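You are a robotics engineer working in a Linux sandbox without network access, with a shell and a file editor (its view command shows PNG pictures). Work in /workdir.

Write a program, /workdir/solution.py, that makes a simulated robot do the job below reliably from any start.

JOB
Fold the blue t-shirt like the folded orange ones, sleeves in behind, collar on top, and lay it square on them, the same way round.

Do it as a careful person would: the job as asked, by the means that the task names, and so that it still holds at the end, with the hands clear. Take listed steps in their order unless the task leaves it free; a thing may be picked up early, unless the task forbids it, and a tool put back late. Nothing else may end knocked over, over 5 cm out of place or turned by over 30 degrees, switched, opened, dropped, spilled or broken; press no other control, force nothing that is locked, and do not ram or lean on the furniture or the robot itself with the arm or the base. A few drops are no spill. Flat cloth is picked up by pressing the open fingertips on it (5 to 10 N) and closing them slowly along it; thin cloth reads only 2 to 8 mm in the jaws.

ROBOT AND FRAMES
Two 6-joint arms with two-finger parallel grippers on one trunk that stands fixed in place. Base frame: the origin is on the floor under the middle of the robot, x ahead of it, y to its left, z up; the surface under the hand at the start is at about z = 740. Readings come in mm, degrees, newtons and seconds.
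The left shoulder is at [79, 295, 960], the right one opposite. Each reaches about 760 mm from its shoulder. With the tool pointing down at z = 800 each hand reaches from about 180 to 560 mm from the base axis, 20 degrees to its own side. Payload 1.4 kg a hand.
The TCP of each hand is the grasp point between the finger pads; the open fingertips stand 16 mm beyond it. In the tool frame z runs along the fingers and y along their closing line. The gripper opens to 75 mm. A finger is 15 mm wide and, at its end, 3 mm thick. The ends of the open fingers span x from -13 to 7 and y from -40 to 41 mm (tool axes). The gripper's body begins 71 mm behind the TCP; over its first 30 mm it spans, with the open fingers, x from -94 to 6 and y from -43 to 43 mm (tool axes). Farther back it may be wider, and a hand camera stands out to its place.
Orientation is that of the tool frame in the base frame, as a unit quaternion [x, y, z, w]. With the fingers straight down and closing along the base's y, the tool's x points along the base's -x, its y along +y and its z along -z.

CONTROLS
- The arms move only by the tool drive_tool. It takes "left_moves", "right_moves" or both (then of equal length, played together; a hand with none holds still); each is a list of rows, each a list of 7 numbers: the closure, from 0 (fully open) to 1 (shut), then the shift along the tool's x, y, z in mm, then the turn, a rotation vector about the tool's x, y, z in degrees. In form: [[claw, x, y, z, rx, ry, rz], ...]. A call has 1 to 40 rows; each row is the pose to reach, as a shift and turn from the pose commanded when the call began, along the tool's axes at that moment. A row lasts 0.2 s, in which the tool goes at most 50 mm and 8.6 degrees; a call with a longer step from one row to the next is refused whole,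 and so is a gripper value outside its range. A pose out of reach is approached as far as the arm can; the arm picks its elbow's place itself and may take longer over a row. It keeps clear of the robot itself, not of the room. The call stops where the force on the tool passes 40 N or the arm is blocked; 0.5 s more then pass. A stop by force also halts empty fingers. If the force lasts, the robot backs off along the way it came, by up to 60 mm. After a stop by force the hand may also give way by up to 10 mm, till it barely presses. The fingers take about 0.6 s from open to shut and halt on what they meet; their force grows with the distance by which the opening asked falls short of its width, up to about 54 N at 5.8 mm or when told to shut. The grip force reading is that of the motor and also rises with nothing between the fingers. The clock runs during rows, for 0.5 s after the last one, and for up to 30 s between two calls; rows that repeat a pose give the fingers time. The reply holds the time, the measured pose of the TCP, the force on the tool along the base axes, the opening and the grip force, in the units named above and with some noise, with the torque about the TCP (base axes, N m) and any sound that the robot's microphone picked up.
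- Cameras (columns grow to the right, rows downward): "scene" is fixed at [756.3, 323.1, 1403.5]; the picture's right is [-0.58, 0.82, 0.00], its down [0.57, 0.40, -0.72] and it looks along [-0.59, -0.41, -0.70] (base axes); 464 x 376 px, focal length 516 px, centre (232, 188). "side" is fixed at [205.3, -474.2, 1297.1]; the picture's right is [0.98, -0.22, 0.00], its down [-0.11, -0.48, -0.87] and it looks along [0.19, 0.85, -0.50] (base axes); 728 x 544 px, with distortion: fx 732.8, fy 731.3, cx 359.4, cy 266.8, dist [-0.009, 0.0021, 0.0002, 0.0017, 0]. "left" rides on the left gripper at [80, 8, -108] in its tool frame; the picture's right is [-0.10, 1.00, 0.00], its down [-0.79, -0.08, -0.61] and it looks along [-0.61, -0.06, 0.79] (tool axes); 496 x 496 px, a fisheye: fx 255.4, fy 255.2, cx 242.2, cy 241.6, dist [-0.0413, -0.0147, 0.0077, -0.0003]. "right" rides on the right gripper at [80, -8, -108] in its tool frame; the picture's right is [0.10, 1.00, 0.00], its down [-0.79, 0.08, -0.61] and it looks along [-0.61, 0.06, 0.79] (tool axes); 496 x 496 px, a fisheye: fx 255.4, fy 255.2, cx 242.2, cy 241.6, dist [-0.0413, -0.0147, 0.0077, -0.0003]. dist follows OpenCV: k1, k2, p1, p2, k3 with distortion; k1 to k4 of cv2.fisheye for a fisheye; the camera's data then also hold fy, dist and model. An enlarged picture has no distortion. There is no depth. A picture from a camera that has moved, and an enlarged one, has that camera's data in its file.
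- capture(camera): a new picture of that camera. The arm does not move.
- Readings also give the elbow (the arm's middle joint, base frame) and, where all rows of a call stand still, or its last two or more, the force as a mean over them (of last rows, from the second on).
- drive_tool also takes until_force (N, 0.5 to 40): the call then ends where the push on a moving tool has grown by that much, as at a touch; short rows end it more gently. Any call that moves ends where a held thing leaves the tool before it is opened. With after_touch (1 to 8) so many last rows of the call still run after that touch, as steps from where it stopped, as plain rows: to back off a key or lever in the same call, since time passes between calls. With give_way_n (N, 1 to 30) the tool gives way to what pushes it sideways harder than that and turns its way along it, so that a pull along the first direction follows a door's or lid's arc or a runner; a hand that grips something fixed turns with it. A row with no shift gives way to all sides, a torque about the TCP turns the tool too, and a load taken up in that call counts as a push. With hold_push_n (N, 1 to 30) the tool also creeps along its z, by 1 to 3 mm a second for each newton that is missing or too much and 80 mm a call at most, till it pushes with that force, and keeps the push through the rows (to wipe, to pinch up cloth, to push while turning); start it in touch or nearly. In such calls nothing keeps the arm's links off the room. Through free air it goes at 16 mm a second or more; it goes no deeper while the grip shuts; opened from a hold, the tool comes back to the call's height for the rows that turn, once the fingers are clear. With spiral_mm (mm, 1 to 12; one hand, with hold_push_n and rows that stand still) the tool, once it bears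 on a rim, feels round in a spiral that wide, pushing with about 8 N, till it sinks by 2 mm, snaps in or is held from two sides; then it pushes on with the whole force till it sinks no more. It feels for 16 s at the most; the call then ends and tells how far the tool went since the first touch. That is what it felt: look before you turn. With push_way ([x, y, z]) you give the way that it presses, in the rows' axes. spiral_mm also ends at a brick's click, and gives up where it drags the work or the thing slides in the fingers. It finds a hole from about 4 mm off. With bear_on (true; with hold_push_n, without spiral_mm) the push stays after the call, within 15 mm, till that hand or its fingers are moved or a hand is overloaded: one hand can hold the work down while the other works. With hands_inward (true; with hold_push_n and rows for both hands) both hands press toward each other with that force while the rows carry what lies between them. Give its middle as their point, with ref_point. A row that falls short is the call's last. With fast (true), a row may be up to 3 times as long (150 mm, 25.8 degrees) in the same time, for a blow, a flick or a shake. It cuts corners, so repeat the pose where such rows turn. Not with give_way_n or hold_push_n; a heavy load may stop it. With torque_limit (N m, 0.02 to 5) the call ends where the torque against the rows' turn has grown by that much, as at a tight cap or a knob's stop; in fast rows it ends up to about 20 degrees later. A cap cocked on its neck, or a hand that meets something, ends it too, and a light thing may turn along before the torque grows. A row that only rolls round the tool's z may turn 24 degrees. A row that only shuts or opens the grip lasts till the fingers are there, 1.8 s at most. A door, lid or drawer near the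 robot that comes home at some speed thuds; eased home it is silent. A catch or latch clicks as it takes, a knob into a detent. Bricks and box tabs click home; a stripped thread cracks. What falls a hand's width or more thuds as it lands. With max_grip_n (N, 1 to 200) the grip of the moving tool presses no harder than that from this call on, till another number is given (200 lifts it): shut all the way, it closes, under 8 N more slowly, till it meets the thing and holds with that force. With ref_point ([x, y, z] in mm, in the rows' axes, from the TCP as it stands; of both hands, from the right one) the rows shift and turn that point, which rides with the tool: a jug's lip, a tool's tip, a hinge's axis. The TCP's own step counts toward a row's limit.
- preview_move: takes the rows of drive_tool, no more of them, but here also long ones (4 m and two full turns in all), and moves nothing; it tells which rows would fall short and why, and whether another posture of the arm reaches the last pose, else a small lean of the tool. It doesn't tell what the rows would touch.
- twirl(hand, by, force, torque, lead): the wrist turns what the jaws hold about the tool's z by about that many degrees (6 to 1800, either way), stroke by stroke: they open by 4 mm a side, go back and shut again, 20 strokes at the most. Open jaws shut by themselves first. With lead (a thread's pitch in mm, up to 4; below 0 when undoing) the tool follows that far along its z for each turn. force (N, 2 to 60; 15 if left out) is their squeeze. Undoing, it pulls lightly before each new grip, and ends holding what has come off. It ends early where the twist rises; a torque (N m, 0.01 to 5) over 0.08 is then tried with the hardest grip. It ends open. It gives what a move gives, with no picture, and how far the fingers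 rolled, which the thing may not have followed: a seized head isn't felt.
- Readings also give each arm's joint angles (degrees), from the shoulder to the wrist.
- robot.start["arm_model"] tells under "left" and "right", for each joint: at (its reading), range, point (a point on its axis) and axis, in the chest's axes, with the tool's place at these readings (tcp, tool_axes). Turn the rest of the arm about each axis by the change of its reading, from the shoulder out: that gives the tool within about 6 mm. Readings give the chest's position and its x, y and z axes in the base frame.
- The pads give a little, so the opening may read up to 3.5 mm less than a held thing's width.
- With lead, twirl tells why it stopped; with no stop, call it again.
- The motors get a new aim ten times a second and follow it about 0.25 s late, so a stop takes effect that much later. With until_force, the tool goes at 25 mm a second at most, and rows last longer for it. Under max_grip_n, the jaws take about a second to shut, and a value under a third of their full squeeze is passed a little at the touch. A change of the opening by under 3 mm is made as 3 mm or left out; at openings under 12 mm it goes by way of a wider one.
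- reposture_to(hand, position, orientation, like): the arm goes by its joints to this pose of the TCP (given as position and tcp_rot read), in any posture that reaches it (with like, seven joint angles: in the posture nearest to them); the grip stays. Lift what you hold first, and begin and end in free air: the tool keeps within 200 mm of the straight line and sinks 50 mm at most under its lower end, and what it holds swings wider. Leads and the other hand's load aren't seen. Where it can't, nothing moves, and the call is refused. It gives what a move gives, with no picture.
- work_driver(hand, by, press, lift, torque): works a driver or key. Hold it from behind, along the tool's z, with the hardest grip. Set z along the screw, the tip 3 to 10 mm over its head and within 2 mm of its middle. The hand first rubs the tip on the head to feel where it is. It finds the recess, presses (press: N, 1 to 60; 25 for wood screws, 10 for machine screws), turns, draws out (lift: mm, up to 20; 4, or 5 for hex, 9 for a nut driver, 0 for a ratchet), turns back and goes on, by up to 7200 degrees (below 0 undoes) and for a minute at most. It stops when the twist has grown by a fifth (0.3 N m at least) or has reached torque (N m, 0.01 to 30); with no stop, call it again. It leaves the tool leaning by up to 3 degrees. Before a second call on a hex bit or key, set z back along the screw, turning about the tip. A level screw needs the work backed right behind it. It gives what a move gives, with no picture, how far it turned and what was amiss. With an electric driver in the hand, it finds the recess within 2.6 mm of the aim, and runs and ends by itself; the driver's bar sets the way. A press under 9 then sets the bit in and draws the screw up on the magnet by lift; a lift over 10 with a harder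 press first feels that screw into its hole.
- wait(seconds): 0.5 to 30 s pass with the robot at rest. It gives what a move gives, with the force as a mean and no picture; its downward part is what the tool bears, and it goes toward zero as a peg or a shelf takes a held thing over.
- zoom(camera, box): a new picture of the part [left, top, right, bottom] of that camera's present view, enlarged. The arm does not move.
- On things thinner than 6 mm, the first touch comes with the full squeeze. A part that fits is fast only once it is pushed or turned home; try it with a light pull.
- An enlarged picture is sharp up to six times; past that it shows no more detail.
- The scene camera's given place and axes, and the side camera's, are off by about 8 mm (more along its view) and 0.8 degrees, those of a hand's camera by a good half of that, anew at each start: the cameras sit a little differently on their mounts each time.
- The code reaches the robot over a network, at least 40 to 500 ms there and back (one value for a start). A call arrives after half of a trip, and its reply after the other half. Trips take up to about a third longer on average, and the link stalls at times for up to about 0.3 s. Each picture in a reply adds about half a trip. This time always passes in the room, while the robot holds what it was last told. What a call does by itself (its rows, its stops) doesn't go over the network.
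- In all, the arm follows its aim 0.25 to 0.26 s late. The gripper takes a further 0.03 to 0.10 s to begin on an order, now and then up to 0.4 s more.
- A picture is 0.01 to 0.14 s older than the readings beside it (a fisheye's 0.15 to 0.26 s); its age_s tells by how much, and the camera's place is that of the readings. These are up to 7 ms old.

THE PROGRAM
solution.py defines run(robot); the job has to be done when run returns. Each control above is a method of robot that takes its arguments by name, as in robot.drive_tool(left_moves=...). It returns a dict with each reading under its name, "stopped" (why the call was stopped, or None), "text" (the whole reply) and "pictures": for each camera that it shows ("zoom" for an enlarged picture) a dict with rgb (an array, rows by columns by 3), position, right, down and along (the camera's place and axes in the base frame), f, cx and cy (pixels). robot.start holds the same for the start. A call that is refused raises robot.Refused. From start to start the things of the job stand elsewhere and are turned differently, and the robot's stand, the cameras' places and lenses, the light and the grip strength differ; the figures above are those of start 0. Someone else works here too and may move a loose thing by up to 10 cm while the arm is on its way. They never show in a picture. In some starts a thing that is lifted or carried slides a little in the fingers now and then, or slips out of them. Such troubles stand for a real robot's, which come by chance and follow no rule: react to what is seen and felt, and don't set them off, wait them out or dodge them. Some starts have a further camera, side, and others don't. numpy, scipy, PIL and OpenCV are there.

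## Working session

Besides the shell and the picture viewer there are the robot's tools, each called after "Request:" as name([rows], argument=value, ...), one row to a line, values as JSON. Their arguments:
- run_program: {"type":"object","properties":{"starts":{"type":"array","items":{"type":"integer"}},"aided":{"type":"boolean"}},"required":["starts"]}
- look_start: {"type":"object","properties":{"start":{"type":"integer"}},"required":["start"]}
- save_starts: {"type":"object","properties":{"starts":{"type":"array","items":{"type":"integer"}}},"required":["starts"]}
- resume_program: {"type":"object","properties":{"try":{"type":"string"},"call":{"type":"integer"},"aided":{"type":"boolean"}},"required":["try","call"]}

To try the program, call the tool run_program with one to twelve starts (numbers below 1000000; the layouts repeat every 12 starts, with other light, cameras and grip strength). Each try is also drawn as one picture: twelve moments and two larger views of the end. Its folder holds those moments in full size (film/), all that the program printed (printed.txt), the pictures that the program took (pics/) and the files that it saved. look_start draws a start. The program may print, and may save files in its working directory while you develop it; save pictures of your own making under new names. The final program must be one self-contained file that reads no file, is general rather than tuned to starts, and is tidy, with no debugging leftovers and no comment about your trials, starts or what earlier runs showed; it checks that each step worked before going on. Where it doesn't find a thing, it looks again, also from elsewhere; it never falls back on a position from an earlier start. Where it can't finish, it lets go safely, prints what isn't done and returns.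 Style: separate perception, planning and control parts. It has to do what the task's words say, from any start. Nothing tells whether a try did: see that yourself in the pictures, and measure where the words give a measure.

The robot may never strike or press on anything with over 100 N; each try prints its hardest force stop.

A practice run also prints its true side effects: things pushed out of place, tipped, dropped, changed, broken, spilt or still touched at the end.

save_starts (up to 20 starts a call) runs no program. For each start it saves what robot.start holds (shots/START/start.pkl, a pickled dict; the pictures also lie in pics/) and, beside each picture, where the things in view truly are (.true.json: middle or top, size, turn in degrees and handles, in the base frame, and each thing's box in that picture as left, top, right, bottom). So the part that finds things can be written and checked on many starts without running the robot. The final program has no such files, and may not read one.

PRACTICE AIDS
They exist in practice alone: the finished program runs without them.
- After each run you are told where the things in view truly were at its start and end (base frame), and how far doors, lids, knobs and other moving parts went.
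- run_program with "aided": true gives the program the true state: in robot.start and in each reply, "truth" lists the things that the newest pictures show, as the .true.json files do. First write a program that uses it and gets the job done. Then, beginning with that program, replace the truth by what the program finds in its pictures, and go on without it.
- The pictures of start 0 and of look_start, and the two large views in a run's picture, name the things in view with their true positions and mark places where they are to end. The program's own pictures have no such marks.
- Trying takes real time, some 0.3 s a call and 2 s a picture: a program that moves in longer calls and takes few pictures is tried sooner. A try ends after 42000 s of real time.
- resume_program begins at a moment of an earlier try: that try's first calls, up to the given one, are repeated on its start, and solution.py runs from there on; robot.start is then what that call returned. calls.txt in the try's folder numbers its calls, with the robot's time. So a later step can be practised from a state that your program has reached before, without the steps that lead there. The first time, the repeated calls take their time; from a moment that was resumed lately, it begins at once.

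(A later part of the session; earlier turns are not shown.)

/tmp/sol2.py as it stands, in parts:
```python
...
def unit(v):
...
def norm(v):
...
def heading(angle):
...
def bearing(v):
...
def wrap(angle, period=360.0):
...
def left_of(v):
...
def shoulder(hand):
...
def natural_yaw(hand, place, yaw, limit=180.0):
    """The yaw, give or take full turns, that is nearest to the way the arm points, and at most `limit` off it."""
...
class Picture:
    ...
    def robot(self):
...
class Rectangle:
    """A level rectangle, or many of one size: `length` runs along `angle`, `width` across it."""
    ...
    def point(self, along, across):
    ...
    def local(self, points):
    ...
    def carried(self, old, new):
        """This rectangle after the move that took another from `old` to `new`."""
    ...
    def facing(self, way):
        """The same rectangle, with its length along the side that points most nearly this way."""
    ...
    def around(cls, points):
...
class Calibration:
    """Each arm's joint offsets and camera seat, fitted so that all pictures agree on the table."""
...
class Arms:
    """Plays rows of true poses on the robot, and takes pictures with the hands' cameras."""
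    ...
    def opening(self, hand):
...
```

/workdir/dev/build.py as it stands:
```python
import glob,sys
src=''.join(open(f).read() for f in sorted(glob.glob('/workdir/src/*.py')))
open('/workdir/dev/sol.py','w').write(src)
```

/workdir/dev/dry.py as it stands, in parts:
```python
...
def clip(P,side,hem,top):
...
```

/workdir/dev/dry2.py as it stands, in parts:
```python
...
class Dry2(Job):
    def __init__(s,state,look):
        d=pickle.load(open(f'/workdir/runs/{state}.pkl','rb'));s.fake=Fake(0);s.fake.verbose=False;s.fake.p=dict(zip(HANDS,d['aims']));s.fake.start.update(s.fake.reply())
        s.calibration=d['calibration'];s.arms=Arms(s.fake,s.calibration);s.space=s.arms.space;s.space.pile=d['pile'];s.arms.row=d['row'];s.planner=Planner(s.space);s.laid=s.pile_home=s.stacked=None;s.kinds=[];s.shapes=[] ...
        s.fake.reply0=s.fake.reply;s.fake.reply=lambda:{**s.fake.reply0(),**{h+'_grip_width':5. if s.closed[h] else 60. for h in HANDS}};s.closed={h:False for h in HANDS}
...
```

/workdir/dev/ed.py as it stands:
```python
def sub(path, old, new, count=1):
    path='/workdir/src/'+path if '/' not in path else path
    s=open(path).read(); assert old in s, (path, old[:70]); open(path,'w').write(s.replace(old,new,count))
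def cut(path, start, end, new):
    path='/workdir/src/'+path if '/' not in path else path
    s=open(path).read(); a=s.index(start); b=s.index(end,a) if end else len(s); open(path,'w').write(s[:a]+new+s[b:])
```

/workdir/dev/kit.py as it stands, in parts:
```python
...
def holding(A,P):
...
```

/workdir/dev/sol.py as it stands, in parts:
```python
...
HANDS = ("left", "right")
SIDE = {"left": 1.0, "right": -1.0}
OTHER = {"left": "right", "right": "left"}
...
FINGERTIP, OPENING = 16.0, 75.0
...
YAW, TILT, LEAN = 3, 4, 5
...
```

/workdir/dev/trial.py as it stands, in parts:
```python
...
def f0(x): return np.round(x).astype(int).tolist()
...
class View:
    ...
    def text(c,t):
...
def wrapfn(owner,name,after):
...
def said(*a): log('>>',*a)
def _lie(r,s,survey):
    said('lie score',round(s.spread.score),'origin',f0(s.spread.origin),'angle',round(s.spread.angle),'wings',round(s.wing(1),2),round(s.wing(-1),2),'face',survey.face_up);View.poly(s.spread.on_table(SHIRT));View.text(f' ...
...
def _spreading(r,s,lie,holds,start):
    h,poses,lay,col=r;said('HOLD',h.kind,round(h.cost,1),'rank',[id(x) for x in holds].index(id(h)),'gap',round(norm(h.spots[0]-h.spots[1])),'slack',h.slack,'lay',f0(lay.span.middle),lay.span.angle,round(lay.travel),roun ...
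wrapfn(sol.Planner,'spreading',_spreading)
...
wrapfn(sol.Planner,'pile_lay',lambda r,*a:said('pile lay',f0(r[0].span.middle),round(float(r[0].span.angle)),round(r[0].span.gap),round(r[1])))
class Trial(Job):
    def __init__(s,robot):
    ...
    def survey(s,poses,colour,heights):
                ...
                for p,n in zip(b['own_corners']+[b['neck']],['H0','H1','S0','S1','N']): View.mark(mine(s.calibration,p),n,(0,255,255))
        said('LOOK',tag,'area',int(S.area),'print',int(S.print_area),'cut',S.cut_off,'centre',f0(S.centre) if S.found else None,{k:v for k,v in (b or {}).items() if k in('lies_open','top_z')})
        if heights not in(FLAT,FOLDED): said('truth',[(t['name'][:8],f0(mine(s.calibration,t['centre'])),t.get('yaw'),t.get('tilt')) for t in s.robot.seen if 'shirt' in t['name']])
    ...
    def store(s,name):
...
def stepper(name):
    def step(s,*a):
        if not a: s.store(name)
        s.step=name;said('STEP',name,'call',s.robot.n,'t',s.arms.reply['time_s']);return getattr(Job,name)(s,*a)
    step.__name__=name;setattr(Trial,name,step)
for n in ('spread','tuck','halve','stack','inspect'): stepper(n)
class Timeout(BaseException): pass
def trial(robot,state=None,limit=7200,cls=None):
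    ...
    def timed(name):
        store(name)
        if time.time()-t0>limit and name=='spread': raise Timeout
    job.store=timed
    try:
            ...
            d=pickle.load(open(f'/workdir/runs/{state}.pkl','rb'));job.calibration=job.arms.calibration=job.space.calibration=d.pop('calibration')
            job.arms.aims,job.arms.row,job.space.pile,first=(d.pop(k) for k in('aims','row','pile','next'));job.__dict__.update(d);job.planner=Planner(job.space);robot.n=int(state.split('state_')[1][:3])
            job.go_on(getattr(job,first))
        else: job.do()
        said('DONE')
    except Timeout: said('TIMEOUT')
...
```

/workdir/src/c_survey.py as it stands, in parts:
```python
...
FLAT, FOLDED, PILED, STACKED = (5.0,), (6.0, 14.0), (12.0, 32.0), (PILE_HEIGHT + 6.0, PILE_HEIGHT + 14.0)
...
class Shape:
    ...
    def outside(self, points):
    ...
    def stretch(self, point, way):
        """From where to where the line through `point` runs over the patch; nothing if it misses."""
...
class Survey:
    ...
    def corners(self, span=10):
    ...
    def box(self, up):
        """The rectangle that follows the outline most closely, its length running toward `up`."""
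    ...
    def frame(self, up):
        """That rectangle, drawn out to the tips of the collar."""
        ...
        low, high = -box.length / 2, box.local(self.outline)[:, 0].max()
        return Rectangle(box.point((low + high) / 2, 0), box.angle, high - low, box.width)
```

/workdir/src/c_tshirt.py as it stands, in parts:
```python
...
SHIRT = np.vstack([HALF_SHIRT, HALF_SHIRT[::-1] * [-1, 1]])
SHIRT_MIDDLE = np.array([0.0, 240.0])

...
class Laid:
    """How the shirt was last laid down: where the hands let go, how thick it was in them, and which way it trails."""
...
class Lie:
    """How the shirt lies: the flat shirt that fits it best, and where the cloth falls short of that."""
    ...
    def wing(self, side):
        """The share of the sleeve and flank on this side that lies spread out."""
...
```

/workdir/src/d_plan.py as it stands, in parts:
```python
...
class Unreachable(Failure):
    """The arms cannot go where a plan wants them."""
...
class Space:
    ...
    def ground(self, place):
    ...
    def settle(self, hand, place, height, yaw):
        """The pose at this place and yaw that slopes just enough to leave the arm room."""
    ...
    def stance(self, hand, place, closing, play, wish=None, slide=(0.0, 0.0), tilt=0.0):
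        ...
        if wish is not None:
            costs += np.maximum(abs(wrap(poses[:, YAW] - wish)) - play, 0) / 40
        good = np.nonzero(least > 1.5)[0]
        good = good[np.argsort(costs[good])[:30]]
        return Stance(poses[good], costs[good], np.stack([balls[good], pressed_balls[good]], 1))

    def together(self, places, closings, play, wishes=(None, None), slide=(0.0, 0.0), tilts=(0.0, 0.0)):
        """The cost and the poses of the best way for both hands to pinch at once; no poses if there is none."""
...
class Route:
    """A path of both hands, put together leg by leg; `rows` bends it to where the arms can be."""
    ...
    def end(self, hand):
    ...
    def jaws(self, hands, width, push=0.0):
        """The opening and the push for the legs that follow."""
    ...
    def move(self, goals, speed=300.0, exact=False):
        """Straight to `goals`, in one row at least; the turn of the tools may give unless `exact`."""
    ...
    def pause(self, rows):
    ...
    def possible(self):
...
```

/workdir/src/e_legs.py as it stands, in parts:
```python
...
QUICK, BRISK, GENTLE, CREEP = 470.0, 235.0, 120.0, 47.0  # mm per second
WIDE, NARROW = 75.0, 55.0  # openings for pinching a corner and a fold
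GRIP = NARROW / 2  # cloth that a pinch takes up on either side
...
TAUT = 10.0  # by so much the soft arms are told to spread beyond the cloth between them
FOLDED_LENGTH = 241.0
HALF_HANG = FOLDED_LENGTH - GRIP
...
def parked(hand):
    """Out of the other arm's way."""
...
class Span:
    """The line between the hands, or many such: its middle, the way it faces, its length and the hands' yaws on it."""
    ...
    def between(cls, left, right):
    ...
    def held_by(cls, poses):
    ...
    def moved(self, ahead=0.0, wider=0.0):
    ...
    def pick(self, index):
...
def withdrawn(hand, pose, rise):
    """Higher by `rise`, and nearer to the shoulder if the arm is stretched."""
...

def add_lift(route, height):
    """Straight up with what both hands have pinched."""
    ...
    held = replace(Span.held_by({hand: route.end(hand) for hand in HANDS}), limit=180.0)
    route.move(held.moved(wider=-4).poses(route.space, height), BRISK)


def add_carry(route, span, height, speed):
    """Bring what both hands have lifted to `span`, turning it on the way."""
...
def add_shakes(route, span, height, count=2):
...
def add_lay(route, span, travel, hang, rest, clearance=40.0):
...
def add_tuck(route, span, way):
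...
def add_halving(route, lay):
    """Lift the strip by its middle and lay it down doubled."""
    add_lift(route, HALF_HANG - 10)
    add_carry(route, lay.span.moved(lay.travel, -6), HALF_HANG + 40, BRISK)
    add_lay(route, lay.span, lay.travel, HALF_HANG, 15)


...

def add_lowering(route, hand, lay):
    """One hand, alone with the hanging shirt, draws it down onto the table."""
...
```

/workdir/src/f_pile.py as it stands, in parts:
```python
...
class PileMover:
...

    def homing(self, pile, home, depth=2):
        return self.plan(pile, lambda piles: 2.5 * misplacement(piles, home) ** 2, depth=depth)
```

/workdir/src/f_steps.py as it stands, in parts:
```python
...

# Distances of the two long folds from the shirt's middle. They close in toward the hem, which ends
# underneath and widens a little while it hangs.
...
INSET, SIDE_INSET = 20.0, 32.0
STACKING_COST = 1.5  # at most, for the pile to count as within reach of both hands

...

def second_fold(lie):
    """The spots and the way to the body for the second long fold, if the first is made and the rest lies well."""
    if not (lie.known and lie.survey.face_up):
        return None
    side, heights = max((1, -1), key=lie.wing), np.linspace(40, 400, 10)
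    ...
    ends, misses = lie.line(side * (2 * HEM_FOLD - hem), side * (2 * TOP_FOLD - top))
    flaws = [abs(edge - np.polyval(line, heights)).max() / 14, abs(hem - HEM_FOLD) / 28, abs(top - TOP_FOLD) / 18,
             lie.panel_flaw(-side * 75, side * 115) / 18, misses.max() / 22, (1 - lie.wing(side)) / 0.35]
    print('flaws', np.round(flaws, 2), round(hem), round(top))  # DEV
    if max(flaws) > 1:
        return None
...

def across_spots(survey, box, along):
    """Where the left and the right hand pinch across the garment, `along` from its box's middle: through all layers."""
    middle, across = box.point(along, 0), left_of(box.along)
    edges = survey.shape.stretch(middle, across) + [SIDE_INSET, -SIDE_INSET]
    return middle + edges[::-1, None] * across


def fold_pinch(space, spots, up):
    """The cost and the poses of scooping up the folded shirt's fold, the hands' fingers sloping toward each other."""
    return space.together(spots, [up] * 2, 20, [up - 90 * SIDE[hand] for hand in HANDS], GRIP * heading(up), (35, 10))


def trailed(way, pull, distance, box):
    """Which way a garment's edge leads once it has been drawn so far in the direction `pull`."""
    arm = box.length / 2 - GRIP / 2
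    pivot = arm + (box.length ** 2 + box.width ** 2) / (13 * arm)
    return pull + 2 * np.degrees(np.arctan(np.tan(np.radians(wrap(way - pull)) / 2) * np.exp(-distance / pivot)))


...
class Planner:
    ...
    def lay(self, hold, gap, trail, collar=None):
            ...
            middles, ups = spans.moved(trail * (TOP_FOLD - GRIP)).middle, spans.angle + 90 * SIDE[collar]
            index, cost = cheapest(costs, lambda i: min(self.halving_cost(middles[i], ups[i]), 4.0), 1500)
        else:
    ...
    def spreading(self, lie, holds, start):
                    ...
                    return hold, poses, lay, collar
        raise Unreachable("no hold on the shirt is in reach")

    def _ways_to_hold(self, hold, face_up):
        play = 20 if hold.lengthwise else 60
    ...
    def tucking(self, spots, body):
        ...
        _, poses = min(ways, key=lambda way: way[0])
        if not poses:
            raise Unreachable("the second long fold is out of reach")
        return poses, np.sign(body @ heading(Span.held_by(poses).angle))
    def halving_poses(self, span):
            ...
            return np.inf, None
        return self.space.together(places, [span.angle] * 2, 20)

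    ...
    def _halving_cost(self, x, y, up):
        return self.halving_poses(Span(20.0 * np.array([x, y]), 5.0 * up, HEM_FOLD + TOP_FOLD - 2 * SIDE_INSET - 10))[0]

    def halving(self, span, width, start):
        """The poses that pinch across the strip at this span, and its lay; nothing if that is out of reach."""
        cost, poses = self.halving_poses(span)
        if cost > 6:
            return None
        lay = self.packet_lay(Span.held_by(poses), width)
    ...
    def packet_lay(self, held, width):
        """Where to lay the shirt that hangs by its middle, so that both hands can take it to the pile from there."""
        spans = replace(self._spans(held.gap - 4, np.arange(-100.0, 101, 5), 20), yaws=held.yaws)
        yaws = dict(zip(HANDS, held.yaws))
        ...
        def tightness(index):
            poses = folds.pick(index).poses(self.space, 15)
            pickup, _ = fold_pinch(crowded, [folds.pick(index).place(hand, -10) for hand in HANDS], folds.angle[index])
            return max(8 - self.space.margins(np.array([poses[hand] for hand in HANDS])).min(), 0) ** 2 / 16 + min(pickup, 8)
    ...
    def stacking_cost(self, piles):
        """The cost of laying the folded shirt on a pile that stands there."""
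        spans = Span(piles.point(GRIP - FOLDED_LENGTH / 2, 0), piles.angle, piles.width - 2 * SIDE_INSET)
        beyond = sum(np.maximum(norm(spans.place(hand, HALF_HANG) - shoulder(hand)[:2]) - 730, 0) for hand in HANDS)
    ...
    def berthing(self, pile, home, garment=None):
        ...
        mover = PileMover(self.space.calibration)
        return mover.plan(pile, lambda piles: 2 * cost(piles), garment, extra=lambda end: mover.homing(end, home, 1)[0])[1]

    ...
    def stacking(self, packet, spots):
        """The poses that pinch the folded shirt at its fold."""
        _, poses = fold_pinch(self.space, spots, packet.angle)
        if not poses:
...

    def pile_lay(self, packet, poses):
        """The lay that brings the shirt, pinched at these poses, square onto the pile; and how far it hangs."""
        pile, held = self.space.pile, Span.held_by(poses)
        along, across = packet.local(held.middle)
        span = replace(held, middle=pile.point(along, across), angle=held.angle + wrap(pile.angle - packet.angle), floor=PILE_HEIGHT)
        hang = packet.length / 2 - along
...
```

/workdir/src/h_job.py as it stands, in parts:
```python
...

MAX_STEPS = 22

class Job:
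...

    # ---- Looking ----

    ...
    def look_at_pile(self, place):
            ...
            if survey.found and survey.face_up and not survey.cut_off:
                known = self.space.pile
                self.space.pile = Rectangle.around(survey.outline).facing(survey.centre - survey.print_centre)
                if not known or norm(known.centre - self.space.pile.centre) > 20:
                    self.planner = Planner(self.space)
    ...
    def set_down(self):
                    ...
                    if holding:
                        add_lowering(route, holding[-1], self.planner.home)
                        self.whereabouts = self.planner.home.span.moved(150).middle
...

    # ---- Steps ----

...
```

```bash
cd /workdir/dev; python3 - <<'E'
from ed import *
sub('d_plan.py','''        good = np.nonzero(least > 1.5)[0]
        good = good[np.argsort(costs[good])[:30]]
''','''        good = np.nonzero(least > 1.5)[0]
        good = good[np.argsort(costs[good])[:80]]
''')
cut('f_steps.py','# Distances of the two long folds','STACKING_COST','''# Distances of the two long folds from the shirt's middle. They close in toward the top, which widens a little
# while it hangs.
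HEM_FOLD, TOP_FOLD, SEAM = 113.0, 101.0, 153.0
INSET, SIDE_INSET, LEAST_GAP = 20.0, 46.0, 112.0  # of pinches from an end and from a long fold, and between the two
''')
cut('f_steps.py','def across_spots','def trailed','''def across_spots(survey, box, along):
    """Where the left and the right hand pinch across the garment, `along` from its box's middle: through the sides
    that are folded in, and so far inside that these hang straight."""
    middle, across = box.point(along, 0), left_of(box.along)
    edges = np.median([survey.shape.stretch(box.point(along + step, 0), across) for step in (0, 15, 30)], 0)
    shift = edges.mean() - np.clip(box.local(survey.print_centre)[1], -12, 12) / 2
    return middle + (shift + np.c_[[0.5, -0.5]] * max(np.ptp(edges) - 2 * SIDE_INSET, LEAST_GAP)) * across


def across_pinch(space, spots, up, scoop=False):
    """The cost and the poses of pinching there, the hands facing each other. To scoop up a fold, they slide onto it."""
    wishes = [up - 90 * SIDE[hand] for hand in HANDS]
    if scoop:
        return space.together(spots, [up] * 2, 20, wishes, GRIP * heading(up), (35, 10))
    return space.together(spots, [up] * 2, 30, wishes)


''')
sub('f_steps.py','return self.space.together(places, [span.angle] * 2, 20)','return across_pinch(self.space, places, span.angle)')
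sub('f_steps.py','HEM_FOLD + TOP_FOLD - 2 * SIDE_INSET - 10))[0]','LEAST_GAP))[0]')
sub('f_steps.py','min(self.halving_cost(middles[i], ups[i]), 4.0), 1500)','min(self.halving_cost(middles[i], ups[i]), 7.0), 1500)')
sub('f_steps.py','''        if cost > 6:
            return None''','''        if not poses:
            return None''')
sub('f_steps.py','cost, poses = self.halving_poses(span)','_, poses = self.halving_poses(span)')
sub('f_steps.py','self._spans(held.gap - 4,','self._spans(held.gap + TAUT,')
sub('f_steps.py','pickup, _ = fold_pinch(crowded, [folds.pick(index).place(hand, -10) for hand in HANDS], folds.angle[index])',
 'pickup, _ = across_pinch(crowded, [replace(folds.pick(index), gap=LEAST_GAP).place(hand, -5) for hand in HANDS],\n                                     folds.angle[index], scoop=True)')
sub('f_steps.py','_, poses = fold_pinch(self.space, spots, packet.angle)','_, poses = across_pinch(self.space, spots, packet.angle, scoop=True)')
sub('f_steps.py','piles.angle, piles.width - 2 * SIDE_INSET)','piles.angle, LEAST_GAP + TAUT)')
sub('e_legs.py','def add_lift(route, height):','def add_lift(route, height, wider=-4.0):')
sub('e_legs.py','held.moved(wider=-4)','held.moved(wider=wider)')
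sub('e_legs.py','''    add_lift(route, HALF_HANG - 10)
    add_carry(route, lay.span.moved(lay.travel, -6), HALF_HANG + 40, BRISK)''','''    add_lift(route, HALF_HANG - 10, TAUT)
    add_carry(route, lay.span.moved(lay.travel), HALF_HANG + 40, BRISK)''')
cut('e_legs.py','def add_lowering',None,'''def add_lowering(route, hand, span):
    """One hand, alone with the hanging shirt, draws it down along the span so that each hand can reach one end."""
    route.jaws([OTHER[hand]], OPENING)
    route.move({OTHER[hand]: parked(OTHER[hand])}, QUICK)
    far, near = span.place(OTHER[hand], 70), span.place(hand, 70)
    for place, height, speed in ((route.end(hand)[:2], 400, BRISK), (far, 470, BRISK), (far, 400, BRISK),
                                 (near + 40 * unit(far - near), 60, BRISK), (near, 25, GENTLE)):
        out = place - shoulder(hand)[:2]
        place = shoulder(hand)[:2] + unit(out) * np.clip(norm(out), 280, 590)
        route.move({hand: route.space.settle(hand, place, height, natural_yaw(hand, place, route.end(hand)[YAW], 30))}, speed)
    route.jaws([hand], OPENING)
    route.pause(2)
    route.move({hand: withdrawn(hand, route.end(hand), 100)}, BRISK)
''')
sub('f_steps.py','''    def _ways_to_hold(self''','''    def fetching(self, survey):
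        """The hand that best reaches a corner of the outline, and its pose there."""
        options = [(cost - corner.sharpness / 60, hand, pose) for corner in survey.corners() for hand in HANDS
                   for stance in [self.space.stance(hand, corner.tip + 32 * corner.inward, bearing(corner.inward) + 90, 60)]
                   for cost, pose in zip(stance.costs[:1], stance.poses)]
        if not options:
            raise Unreachable("the shirt is out of reach")
        return min(options, key=lambda option: option[0])[1:]

    def _ways_to_hold(self''')
sub('f_steps.py','''        raise Unreachable("no hold on the shirt is in reach")''','''        return None''')
sub('c_survey.py','''        return Rectangle(box.point((low + high) / 2, 0), box.angle, high - low, box.width)
''','''        return Rectangle(box.point((low + high) / 2, 0), box.angle, high - low, box.width)

    def bounds(self, box):
        """How far the outline reaches in the axes of the box: backward and to the right, then ahead and to the left."""
        return np.percentile(box.local(self.outline), [1, 99], axis=0)
''')
open('/workdir/src/c_tshirt.py','a').write('''

def strip_flaw(survey, strip):
    """How far the shirt with both sides folded in is from being straight and even; one is as much as will do."""
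    widths = np.array([np.ptp(survey.shape.stretch(strip.point(share * strip.length, 0), left_of(strip.along)))
                       for share in (-0.42, 0.0, 0.4)])
    return max(abs(strip.length - 467) / 38, *abs(widths - [220, 209, 205]) / [28, 19, 25],
               strip.outside(survey.outline).max() / 24, abs(strip.local(survey.print_centre)[1]) / 18)


def packet_flaw(survey, packet, pile):
    """Likewise for the folded shirt: its size against the pile's, what juts out or is missing, and its print's place."""
    size = np.ptp(survey.bounds(packet), axis=0)
    return max(*abs(size - [pile.length, pile.width]) / 22, packet.outside(survey.outline).max() / 15,
               (1 - survey.area / size.prod()) / 0.15, *abs(packet.local(survey.print_centre) - [-47, 0]) / [25, 18])


def stack_flaw(survey, pile):
    """Likewise for how the folded shirt's edges lie to those of the pile."""
    return abs(survey.bounds(pile) - np.outer([-0.5, 0.5], [pile.length, pile.width])).max() / 19
''')
cut('h_job.py','MAX_STEPS = 22','    # ---- Looking','''MAX_STEPS = 80
STEPS_TO_REFOLD = 20
PILE_RIM = np.array([6.0, 8.0])  # by so much the rounded pile is longer and wider than it looks


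class Job:
    def __init__(self, robot):
        self.calibration = Calibration(robot.start)
        self.arms = Arms(robot, self.calibration)
        self.space = self.arms.space
        self.planner = self.laid = self.pile_home = self.stacked = None
        self.whereabouts = np.array([450.0, 0.0])
        self.random = np.random.default_rng(0)
        self.steps = self.rounds = self.lays = 0
        self.undone = "the blue shirt is not folded"

    def do(self):
        self.get_bearings()
        self.go_on(self.spread)

    def go_on(self, step):
        failures = 0
        while step and self.steps < MAX_STEPS + 12 * (step != self.spread):
            self.steps += 1
            try:
                step, failures = step(), 0
            except (Failure, self.arms.robot.Refused) as trouble:
                print(f"{step.__name__}: {trouble}")
                self.set_down()
                failures += 1
                if failures > 1 and step != self.restore:
                    step = self.fetch if failures % 4 == 0 else self.spread

    @property
    def tolerance(self):
        """How large a flaw is let pass: more as the chances to do better run out."""
        return np.interp(self.steps, [MAX_STEPS / 4, MAX_STEPS], [1.0, 1.5])

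''')
sub('h_job.py','''                known = self.space.pile
                self.space.pile = Rectangle.around(survey.outline).facing(survey.centre - survey.print_centre)
''','''                known, seen = self.space.pile, Rectangle.around(survey.outline).facing(survey.centre - survey.print_centre)
                self.space.pile = Rectangle(seen.centre, seen.angle, *PILE_RIM + [seen.length, seen.width])
''')
sub('h_job.py','add_lowering(route, holding[-1], self.planner.home)','add_lowering(route, holding[-1], self.planner.home.span)')
cut('h_job.py','    # ---- Steps ----',None,'''    def push_pile_home(self, garment=None):
        """Give the pile one push toward where it stood, if it needs one."""
        shoves = self.pile_home and PileMover(self.calibration).homing(self.space.pile, self.pile_home, garment)[1]
        if shoves:
            self.shove(shoves[0])
        return bool(shoves)

    @property
    def pile_astray(self):
        return self.pile_home is not None and misplacement(self.space.pile, self.pile_home) > 1.5

    # ---- Steps ----

    def fetch(self, survey=None):
        """One hand takes the shirt by a corner and lays it where both hands reach it."""
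        hand, pose = self.planner.fetching(survey or self.look_at_shirt(STACKED if self.stacked else FLAT))
        self.laid = self.stacked = None
        self.undone, self.whereabouts = "the blue shirt is not folded", self.planner.home.span.moved(70).middle
        with self.arms.route() as route:
            route.move({OTHER[hand]: parked(OTHER[hand])}, QUICK)
        self.pinch({hand: pose}, WIDE)
        with self.arms.route() as route:
            route.shift([hand], [0, 0, 60], BRISK)
            add_lowering(route, hand, self.planner.home.span)
        return self.spread

    def spread(self, survey=None):
        """Hang the shirt from both hands, shake it and lay it out; from a fold line, this makes the first long fold."""
        survey = survey or self.look_at_shirt()
        if self.space.pile.outside(survey.outline).min() < -25:
            return self.fetch(survey)
        if self.pile_astray:
            self.look_at_pile(self.space.pile.centre)
            if self.push_pile_home(Rectangle.around(survey.outline)):
                return self.spread
        lie, whim = Lie(survey, self.laid), np.clip(0.2 * (self.rounds - 3), 0, 2.5)
        holds = sorted(possible_holds(lie, self.laid), key=lambda hold: hold.cost + whim * self.random.random())
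        self.rounds += 1
        plan = self.planner.spreading(lie, holds, self.arms.row)
        if not plan:
            return self.fetch(survey)
        hold, poses, lay, collar = plan
        self.pinch(poses, hold.width)
        self.laid, thicknesses = None, [self.arms.opening(hand) for hand in HANDS]
        hanging, height = lay.span.moved(0.45 * lay.travel, -12), hold.hang + 70
        with self.arms.route() as route:
            add_lift(route, 80)
            add_carry(route, hanging, height, QUICK)
        if hold.slack:
            hanging = replace(hanging, gap=self.pull_taut(hanging, height) - 10)
            lay = self.planner.widened(lay, hold, hanging.gap + 10, collar, self.arms.row)
        with self.arms.route() as route:
            route.move(hanging.poses(self.space, height), BRISK)
            add_shakes(route, hanging, height)
            add_lay(route, lay.span, lay.travel, hold.hang, 8 if hold.lengthwise else 13)
        self.laid = Laid([lay.span.place(hand) for hand in HANDS], thicknesses, np.sign(lay.travel) * heading(lay.span.angle))
        self.whereabouts = lay.span.moved(0.45 * lay.travel).middle
        return self.tuck if collar else self.spread

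    def tuck(self):
        """Fold the second side in behind, which leaves a strip."""
        survey = self.look_at_shirt()
        fold = second_fold(Lie(survey, self.laid), self.tolerance)
        if fold is None:
            return self.spread(survey)
        poses, way = self.planner.tucking(*fold)
        self.pinch(poses, NARROW, GRIP * fold[1])
        self.laid = None
        with self.arms.route() as route:
            add_tuck(route, Span.held_by(poses), way)
        self.rounds = 0
        return self.halve

    def halve(self):
        """Lift the strip by its middle and lay it with the lower half underneath."""
        survey = self.look_at_shirt(FOLDED)
        strip = survey.face_up and survey.frame(survey.print_centre - survey.centre)
        if not strip or strip_flaw(survey, strip) > self.tolerance:
            return self.spread(survey)
        spots = across_spots(survey, strip, strip.length / 2 - FOLDED_LENGTH * min(strip.length / 462, 1))
        plan = self.planner.halving(Span.between(*spots), strip.width + 15, self.arms.row)
        if not plan:
            self.tow(self.planner.haul(strip, (0, 180), lambda moved: self.planner.halving_cost(moved.centre, moved.angle)))
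            return self.halve
        poses, lay = plan
        self.pinch(poses, NARROW)
        with self.arms.route() as route:
            add_halving(route, lay)
        self.whereabouts, self.lays = lay.span.moved(HALF_HANG / 2).middle, 0
        return self.stack

    def stack(self):
        """Push the pile to where both hands reach over it, and lay the folded shirt on it."""
        survey = self.look_at_shirt(FOLDED)
        packet = survey.face_up and survey.frame(survey.centre - survey.print_centre)
        if not packet or packet_flaw(survey, packet, self.space.pile) > 1.3 * self.tolerance:
            return self.spread(survey)
        self.undone = "the folded blue shirt is not on the pile"
        self.look_at_pile(self.space.pile.centre)
        self.pile_home = self.pile_home or self.space.pile
        shoves = self.planner.stacking_cost(self.space.pile) > STACKING_COST and self.planner.berthing(
            self.space.pile, self.pile_home, packet)
        if shoves:
            self.shove(shoves[0])
            return self.stack
        return self.lay_on_pile(survey, packet)

    def lay_on_pile(self, survey, packet):
        poses = self.planner.stacking(packet, across_spots(survey, packet, GRIP + 8 - packet.length / 2))
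        self.pinch(poses, NARROW, (GRIP - 3) * packet.along)
        held = replace(Span.held_by({hand: self.arms.pose(hand) for hand in HANDS}), floor=self.space.ground(packet.centre))
        self.stacked = None
        with self.arms.route() as route:
            add_stacking(route, held, *self.planner.pile_lay(packet, held))
        self.lays += 1
        return self.inspect

    def look_at_stack(self):
        """See the shirt on the pile; the pile under it has moved as the shirt has."""
        self.whereabouts = self.space.pile.centre
        survey = self.look_at_shirt(STACKED)
        packet = survey.frame(self.space.pile.along)
        self.stacked = self.stacked or (self.space.pile, packet)
        self.space.pile = self.stacked[0].carried(self.stacked[1], packet)
        return survey, packet

    def inspect(self):
        """See whether the shirt is neat and lies square on the pile; if it is only askew, lay it again."""
        survey, packet = self.look_at_stack()
        if not survey.face_up or packet_flaw(survey, packet, self.space.pile) > self.tolerance:
            self.undone = "the blue shirt is not neatly folded"
        elif stack_flaw(survey, self.space.pile) > self.tolerance:
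            self.undone = "the blue shirt does not lie square on the pile"
            if self.lays < 3:
                return self.lay_on_pile(survey, packet)
        else:
            self.undone = None
        return self.restore

    def restore(self):
        """Push the pile back to where it stood. If the shirt on it will not do, begin again."""
        if self.push_pile_home():
            self.look_at_stack()
            return self.restore
        return self.fetch if self.undone and self.steps < MAX_STEPS - STEPS_TO_REFOLD else None


def run(robot):
    job = Job(robot)
    try:
        job.do()
    except (Failure, robot.Refused) as trouble:
        print(f"Gave up: {trouble}")
    job.set_down()
    print(f"Not done: {job.undone}." if job.undone else "The blue shirt lies folded on the pile.")
    if job.pile_astray:
        print("Not done: the pile is not back where it stood.")
''')
sub('f_steps.py','''    def pile_lay(self, packet, poses):
        """The lay that brings the shirt, pinched at these poses, square onto the pile; and how far it hangs."""
        pile, held = self.space.pile, Span.held_by(poses)
''','''    def pile_lay(self, packet, held):
        """The lay that brings the shirt, pinched at this span, square onto the pile; and how far it hangs."""
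        pile = self.space.pile
''')
sub('f_steps.py','middle=pile.point(along, across)','middle=pile.point(along + 5, across)')
sub('f_steps.py','def second_fold(lie):','def second_fold(lie, tolerance):')
sub('f_steps.py','if max(flaws) > 1:','if max(flaws) > tolerance:')
sub('f_steps.py','abs(hem - HEM_FOLD) / 28, abs(top - TOP_FOLD) / 18,','abs(hem - HEM_FOLD) / 22, abs(top - TOP_FOLD) / 14,')
sub('f_steps.py','(1 - lie.wing(side)) / 0.35]','(1 - lie.wing(side)) / 0.35,\n             (PRINT_AREA - lie.survey.print_area) / 1800]')
sub('c_tshirt.py','SHIRT_MIDDLE = np','PRINT_AREA = 6700.0\nSHIRT_MIDDLE = np')
sub('f_steps.py','mover.homing(end, home, 1)[0]','mover.homing(end, home, depth=1)[0]')
sub('f_pile.py','''def homing(self, pile, home, depth=2):
        return self.plan(pile, lambda piles: 2.5 * misplacement(piles, home) ** 2, depth=depth)''','''def homing(self, pile, home, garment=None, depth=2):
        return self.plan(pile, lambda piles: 2.5 * misplacement(piles, home) ** 2, garment, depth)''')
sub('f_steps.py','''    def fetching(self, survey):''','''    def widened(self, lay, hold, gap, collar, start):
        """The lay anew for a shirt that has been pulled out to `gap`; a slacker one if the arms have no room for that."""
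        for gap in np.linspace(gap, lay.span.gap, 4):
            found = self.lay(hold, gap, np.sign(lay.travel), collar)
            found.span = replace(found.span, yaws=lay.span.yaws, limit=lay.span.limit)
            route = Route(self.space, start)
            add_lay(route, found.span, found.travel, hold.hang, 8)
            if route.possible():
                return found
        return lay

    def fetching(self, survey):''')
# dev wrapper
sub('/workdir/dev/trial.py','def _lie(r,s,survey):','def _lie(r,s,survey,laid):')
sub('/workdir/dev/trial.py',"    h,poses,lay,col=r;said","    if not r: return said('NO HOLD')\n    h,poses,lay,col=r;said")
sub('/workdir/dev/trial.py',"('spread','tuck','halve','stack','inspect')","('fetch','spread','tuck','halve','stack','inspect','restore')")
sub('/workdir/dev/trial.py',"class Trial(Job):","""def prof(S,B): return [round(np.ptp(S.shape.stretch(B.point(a*B.length,0),left_of(B.along)))) for a in(-.42,-.2,0,.2,.38)]
def _flaw(name):
    def f(r,S,B,*a): said(name,round(float(r),2),'w',prof(S,B),'bounds',f0(S.bounds(B)),'out',round(B.outside(S.outline).max()),'fill',round(S.area/np.ptp(S.bounds(B),axis=0).prod(),2),'print',f0(B.local(S.print_centre)));View.text(f'{name} {r:.2f}')
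    wrapfn(sol,name,f)
for n in('strip_flaw','packet_flaw','stack_flaw'): _flaw(n)
class Trial(Job):""")
sub('/workdir/dev/trial.py',"job.__dict__.update(d);","job.__dict__.update(d);job.laid=job.laid if hasattr(job.laid,'ends') else None;")
sub('/workdir/dev/trial.py',"said('DONE')","said('DONE',job.undone,job.pile_astray)")
sub('/workdir/dev/trial.py',"if k in('lies_open','top_z')})","if k in('lies_open','top_z')+(() if heights==FLAT else('corners',))})")
E
python3 build.py; sed -i 's/s.laid=s.pile_home=s.stacked=None;s.kinds=\[\]/s.laid=s.pile_home=s.stacked=None;s.steps=s.lays=s.rounds=0;s.space.pile=replace(s.space.pile,length=244,width=213)/' dry2.py; python3 dry2.py 35; python3 dry2.py 34
```

```text
strip c[406, 122] a-83.5 L470 W204
   packet [400. 220.] -5.0 238.5 0.5 [ 60. 110.]
      pinch [462. 133. -24.   0.] [348. 120.  26.  45.]
   shove Pusher(hand='right', width=0, tilt=-12, lean=22, cost=1.5) c[529, -175] a8.1 L244 W213
      pinch [413. 279. -95.  35.] [403. 160.  85.  25.]
   shove Pusher(hand='right', width=0, tilt=-12, lean=22, cost=1.5) c[548, -278] a-11.0 L244 W213
  time 88 sim 63
strip c[407, 65] a92.8 L470 W204
   packet [380. 180.] 20.0 238.5 0.6 [240. 300.]
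      pinch [351.  58. -27.  45.] [463.  63.  33.  25.]
      pinch [367. 239. -70.  35.] [408. 126. 110.  30.]
  time 92 sim 40
```

```bash
cd /workdir/dev; python3 - <<'E'
from ed import *
sub('d_plan.py','costs += np.maximum(abs(wrap(poses[:, YAW] - wish)) - play, 0) / 40','costs += np.clip(abs(wrap(poses[:, YAW] - wish)) - play, 0, 70) / 40')
E
python3 build.py; python3 dry2.py 35 & python3 dry2.py 34 > /tmp/o34; wait; cat /tmp/o34; cat > /workdir/solution.py <<'E'
import sys
sys.path.insert(0,'/workdir/dev')
def run(robot):
    import trial
    trial.trial(robot,state='018_start35/state_127_tuck',limit=1)
E
sed -i "s/if time.time()-t0>limit and name=='spread'/if time.time()-t0>limit and name in('spread','fetch')/" trial.py
python3 - <<'E'
from ed import *
sub('/workdir/dev/trial.py',"        if not a: s.store(name)\n","        if not a or name=='spread': s.store(name)\n")
E
```

```text
strip c[406, 122] a-83.5 L470 W204
   packet [320. 220.] -5.0 238.5 0.5 [ 80. 110.]
      pinch [462. 133.  -4.   0.] [348. 120.  26.  45.]
   shove Pusher(hand='right', width=0, tilt=-12, lean=22, cost=1.5) c[529, -175] a8.1 L244 W213
      pinch [333. 279. -95.  35.] [323. 160.  85.  25.]
   shove Pusher(hand='right', width=0, tilt=-12, lean=22, cost=1.5) c[548, -278] a-11.0 L244 W213
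  time 92 sim 63
strip c[407, 65] a92.8 L470 W204
   packet [380. 180.] 20.0 238.5 0.6 [240. 300.]
      pinch [351.  58. -27.  45.] [463.  63.  33.  25.]
      pinch [367. 239. -70.  35.] [408. 126. 110.  30.]
  time 85 sim 40
```

Request:
resume_program(try="018_start35", call=127, aided=true)

```text
start 35: the program ran to its end; ended at 243 s after 28 calls; force stops 0; side effects: none; picture: runs/029_start35/film.png
truly, at the start (base frame, mm): blue t-shirt middle [500.0, 82.0, 766.0], its own corners (two of the hem, then the upper outer ends) [[446.0, 57.0, 746.0], [470.0, 105.0, 742.0], [511.0, 49.0, 741.0], [493.0, 228.0, 747.0]], the middle of its top edge [539.0, 122.0, 742.0], 20% lying open; folded orange t-shirt middle [569.0, -292.0, 771.0], turned -111.0 degrees
truly, at the end (base frame, mm): blue t-shirt middle [434.0, 245.0, 752.0], its own corners (two of the hem, then the upper outer ends) [[506.0, 378.0, 746.0], [542.0, 190.0, 754.0], [495.0, 225.0, 745.0], [488.0, 230.0, 750.0]], the middle of its top edge [556.0, 283.0, 742.0], 33% lying open
3 steps ['>> TIMEOUT\n']
```

```bash
cd /workdir; grep '^>> ' runs/029_start35/log.txt | grep -v END | cut -c4-260; python3 dev/mont.py /tmp/m.png 3 500 runs/029_start35/top_*
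```

```text
STEP tuck call 127 t 172.0
LOOK 09_tuck_blue area 138706 print 7593 cut False centre [462, 123] {'top_z': 763.0, 'lies_open': 0.79}
lie score 960 origin [422, 117] angle 275 wings 0.01 0.99 face True
PRINT flaws [ 0.2  0.   0.3  0.3  0.   0.  -0.5] 114 105
pinch ('l', [488, 343, -85, 0], 'err', [3, -1, -3], 4.3) ('r', [508, -78, -85, 0], 'err', [3, 0, -5], 3.7)
STEP halve call 137 t 187.3
LOOK 10_halve_blue area 93118 print 6975 cut False centre [420, 128] {'corners': [[346.0, -107.0, 753.0], [520.0, -128.0, 742.0], [538.0, 361.0, 743.0], [306.0, 341.0, 747.0]], 'top_z': 765.0, 'lies_open': 0.55}
box c[420, 123] a-86.3 L454 W201 ragged 11 -10
frame c[420, 118] a-86.3 L463 W201
strip_flaw 0.48 w [219, 206, 204, 197, 194] bounds [[-240, -110], [230, 111]] out 11 fill 0.9 print [75, 8]
packet lay [340, 220] 15.0 238 0.6 [90, 90]
pinch ('l', [471, 130, 4, 0], 'err', [1, 0, -1], 5.0) ('r', [360, 123, 4, 45], 'err', [0, 4, 3], 5.0)
STEP stack call 149 t 239.2
LOOK 11_stack_blue area 53731 print 7506 cut False centre [427, 249] {'corners': [[347.0, 120.0, 760.0], [555.0, 150.0, 752.0], [488.0, 403.0, 753.0], [307.0, 324.0, 755.0]], 'top_z': 776.0, 'lies_open': 0.33}
box c[423, 247] a12.0 L232 W228 ragged 26 -20
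frame c[429, 248] a12.0 L245 W228
packet_flaw 2.84 w [209, 215, 236, 257, 217] bounds [[-126, -124], [122, 139]] out 26 fill 0.82 print [-36, 5]
TIMEOUT
```

View /tmp/m.png

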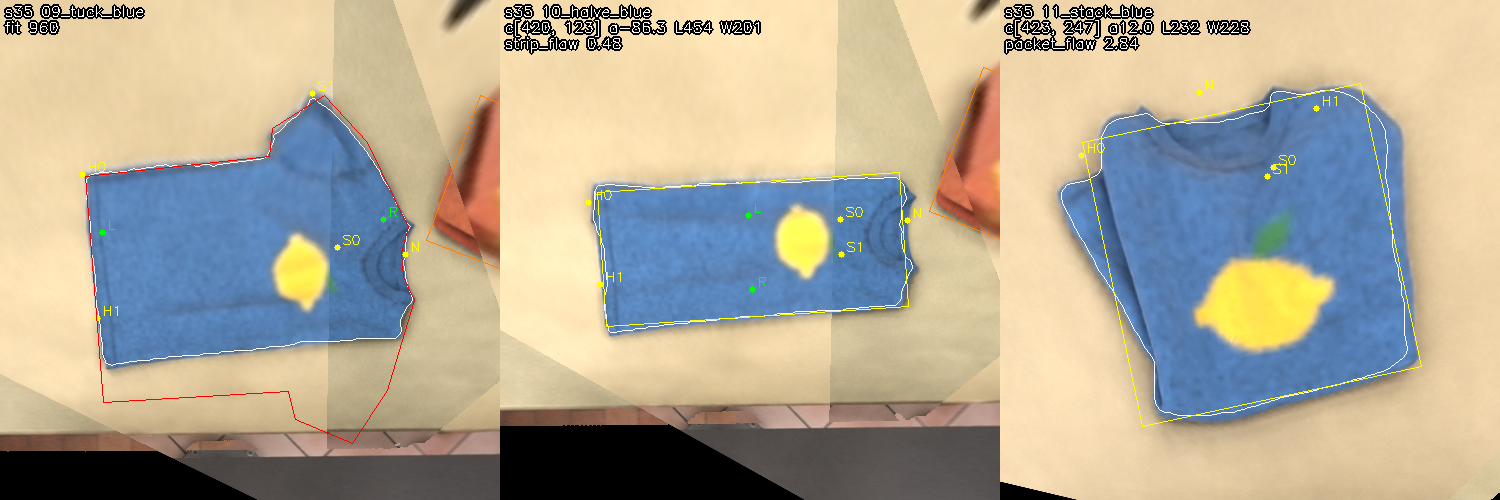

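```bash
cd /workdir; for r in 023 024 025 027 028; do echo == $r; grep '>> SNAP\|>> pinch\|>> lift\|>> carry' runs/${r}_start35/log.txt | cut -c4-230; done; ls runs/024_start35/snap* runs/025_start35/snap* runs/028_start35/snap*; python3 dev/mont.py /tmp/m.png 2 800 runs/024_start35/snap* runs/025_start35/snap*
```

```text
== 023
pinch ('l', [478, 336, -84, 0], 'err', [4, -1, -3], 3.7) ('r', [528, -66, 86, 25], 'err', [3, 1, -2], 3.2)
SNAP strip HH 125 SS 47 [[491.0, 356.0, 742.0], [366.0, 345.0, 742.0], [465.0, -13.0, 741.0], [420.0, -27.0, 744.0]] [460.0, -115.0, 742.0]
pinch ('l', [477, 131, 6, 0], 'err', [0, -1, 0], 6.6) ('r', [346, 118, 6, 35], 'err', [-1, 2, 2], 6.4)
SNAP pinched HH 123 SS 48 [[496.0, 326.0, 742.0], [373.0, 320.0, 742.0], [464.0, 5.0, 741.0], [418.0, -9.0, 744.0]] [460.0, -94.0, 742.0]
SNAP half HH 120 SS 54 [[514.0, 250.0, 742.0], [394.0, 248.0, 742.0], [462.0, 79.0, 741.0], [412.0, 60.0, 746.0]] [466.0, -32.0, 742.0]
SNAP strip HH 47 SS 85 [[522.0, 251.0, 758.0], [482.0, 233.0, 742.0], [525.0, 172.0, 741.0], [461.0, 226.0, 756.0]] [549.0, 190.0, 768.0]
== 024
pinch ('l', [478, 132, 6, 0], 'err', [2, 0, -1], 6.2) ('r', [347, 119, 6, 35], 'err', [-2, 2, 2], 6.5)
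SNAP hang HH 129 SS 25 [[568.0, 281.0, 782.0], [522.0, 161.0, 772.0], [542.0, 212.0, 821.0], [556.0, 192.0, 827.0]] [570.0, 224.0, 764.0]
SNAP laid HH 138 SS 14 [[517.0, 308.0, 747.0], [469.0, 179.0, 745.0], [465.0, 241.0, 746.0], [465.0, 233.0, 758.0]] [530.0, 243.0, 742.0]
== 025
pinch ('l', [487, 333, -108, 0], 'err', [8, -3, 2], 6.0) ('r', [435, 172, 52, 30], 'err', [8, 2, 3], 3.2)
SNAP pinch HH 141 SS 14 [[504.0, 318.0, 748.0], [473.0, 181.0, 753.0], [467.0, 241.0, 745.0], [468.0, 231.0, 755.0]] [516.0, 254.0, 742.0]
SNAP stack HH 210 SS 171 [[621.0, 47.0, 790.0], [423.0, 99.0, 742.0], [529.0, -145.0, 741.0], [575.0, 15.0, 782.0]] [646.0, -4.0, 783.0]
SNAP stack HH 210 SS 171 [[621.0, 47.0, 790.0], [423.0, 99.0, 742.0], [529.0, -145.0, 741.0], [575.0, 15.0, 782.0]] [646.0, -4.0, 783.0]
== 027
pinch ('l', [344, 366, -98, 0], 'err', [-2, 3, 4], 6.6) ('r', [303, 241, 72, 45], 'err', [-5, 4, 7], 8.8)
lift ([463, 322, 977, -98, 0, 6], 6.4) ([423, 204, 980, 72, 50, 7], 5.0) 125.4100650958772
SNAP lift HH 106 SS 21 [[477.0, 301.0, 775.0], [429.0, 207.0, 768.0], [434.0, 257.0, 824.0], [442.0, 253.0, 843.0]] [459.0, 290.0, 783.0]
carry ([655, -171, 1009, -89, 59, 69], 6.2) ([635, -279, 1014, 83, 46, -33], 5.0) 109.20038031661281
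SNAP carry HH 70 SS 36 [[660.0, -214.0, 822.0], [629.0, -274.0, 802.0], [629.0, -238.0, 857.0], [628.0, -226.0, 891.0]] [656.0, -211.0, 837.0]
SNAP stack HH 116 SS 38 [[675.0, -185.0, 796.0], [646.0, -297.0, 786.0], [622.0, -256.0, 787.0], [593.0, -232.0, 787.0]] [665.0, -214.0, 786.0]
== 028
pinch ('l', [343, 365, -88, 20], 'err', [1, 6, 5], 6.6) ('r', [301, 238, 72, 40], 'err', [-5, 4, 5], 8.6)
lift ([465, 328, 974, -88, 20, 6], 6.2) ([419, 196, 968, 72, 45, -7], 4.3) 140.1793691122848
SNAP lift HH 112 SS 16 [[471.0, 303.0, 773.0], [428.0, 202.0, 753.0], [445.0, 261.0, 808.0], [453.0, 250.0, 816.0]] [500.0, 260.0, 770.0]
carry ([625, -97, 1008, -67, 65, 20], 6.2) ([633, -230, 1011, 95, 37, -34], 4.1) 133.28120083513656
SNAP carry HH 91 SS 26 [[632.0, -145.0, 824.0], [633.0, -232.0, 799.0], [626.0, -182.0, 851.0], [634.0, -183.0, 876.0]] [660.0, -177.0, 833.0]
SNAP stack HH 121 SS 35 [[641.0, -129.0, 791.0], [639.0, -250.0, 798.0], [625.0, -209.0, 789.0], [605.0, -180.0, 786.0]] [662.0, -156.0, 784.0]
runs/024_start35/snap_151_hang.png
runs/024_start35/snap_161_laid.png
runs/025_start35/snap_177_pinch.png
runs/025_start35/snap_181_stack.png
runs/025_start35/snap_193_stack.png
runs/028_start35/snap_179_lift.png
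runs/028_start35/snap_183_carry.png
runs/028_start35/snap_191_stack.png
```

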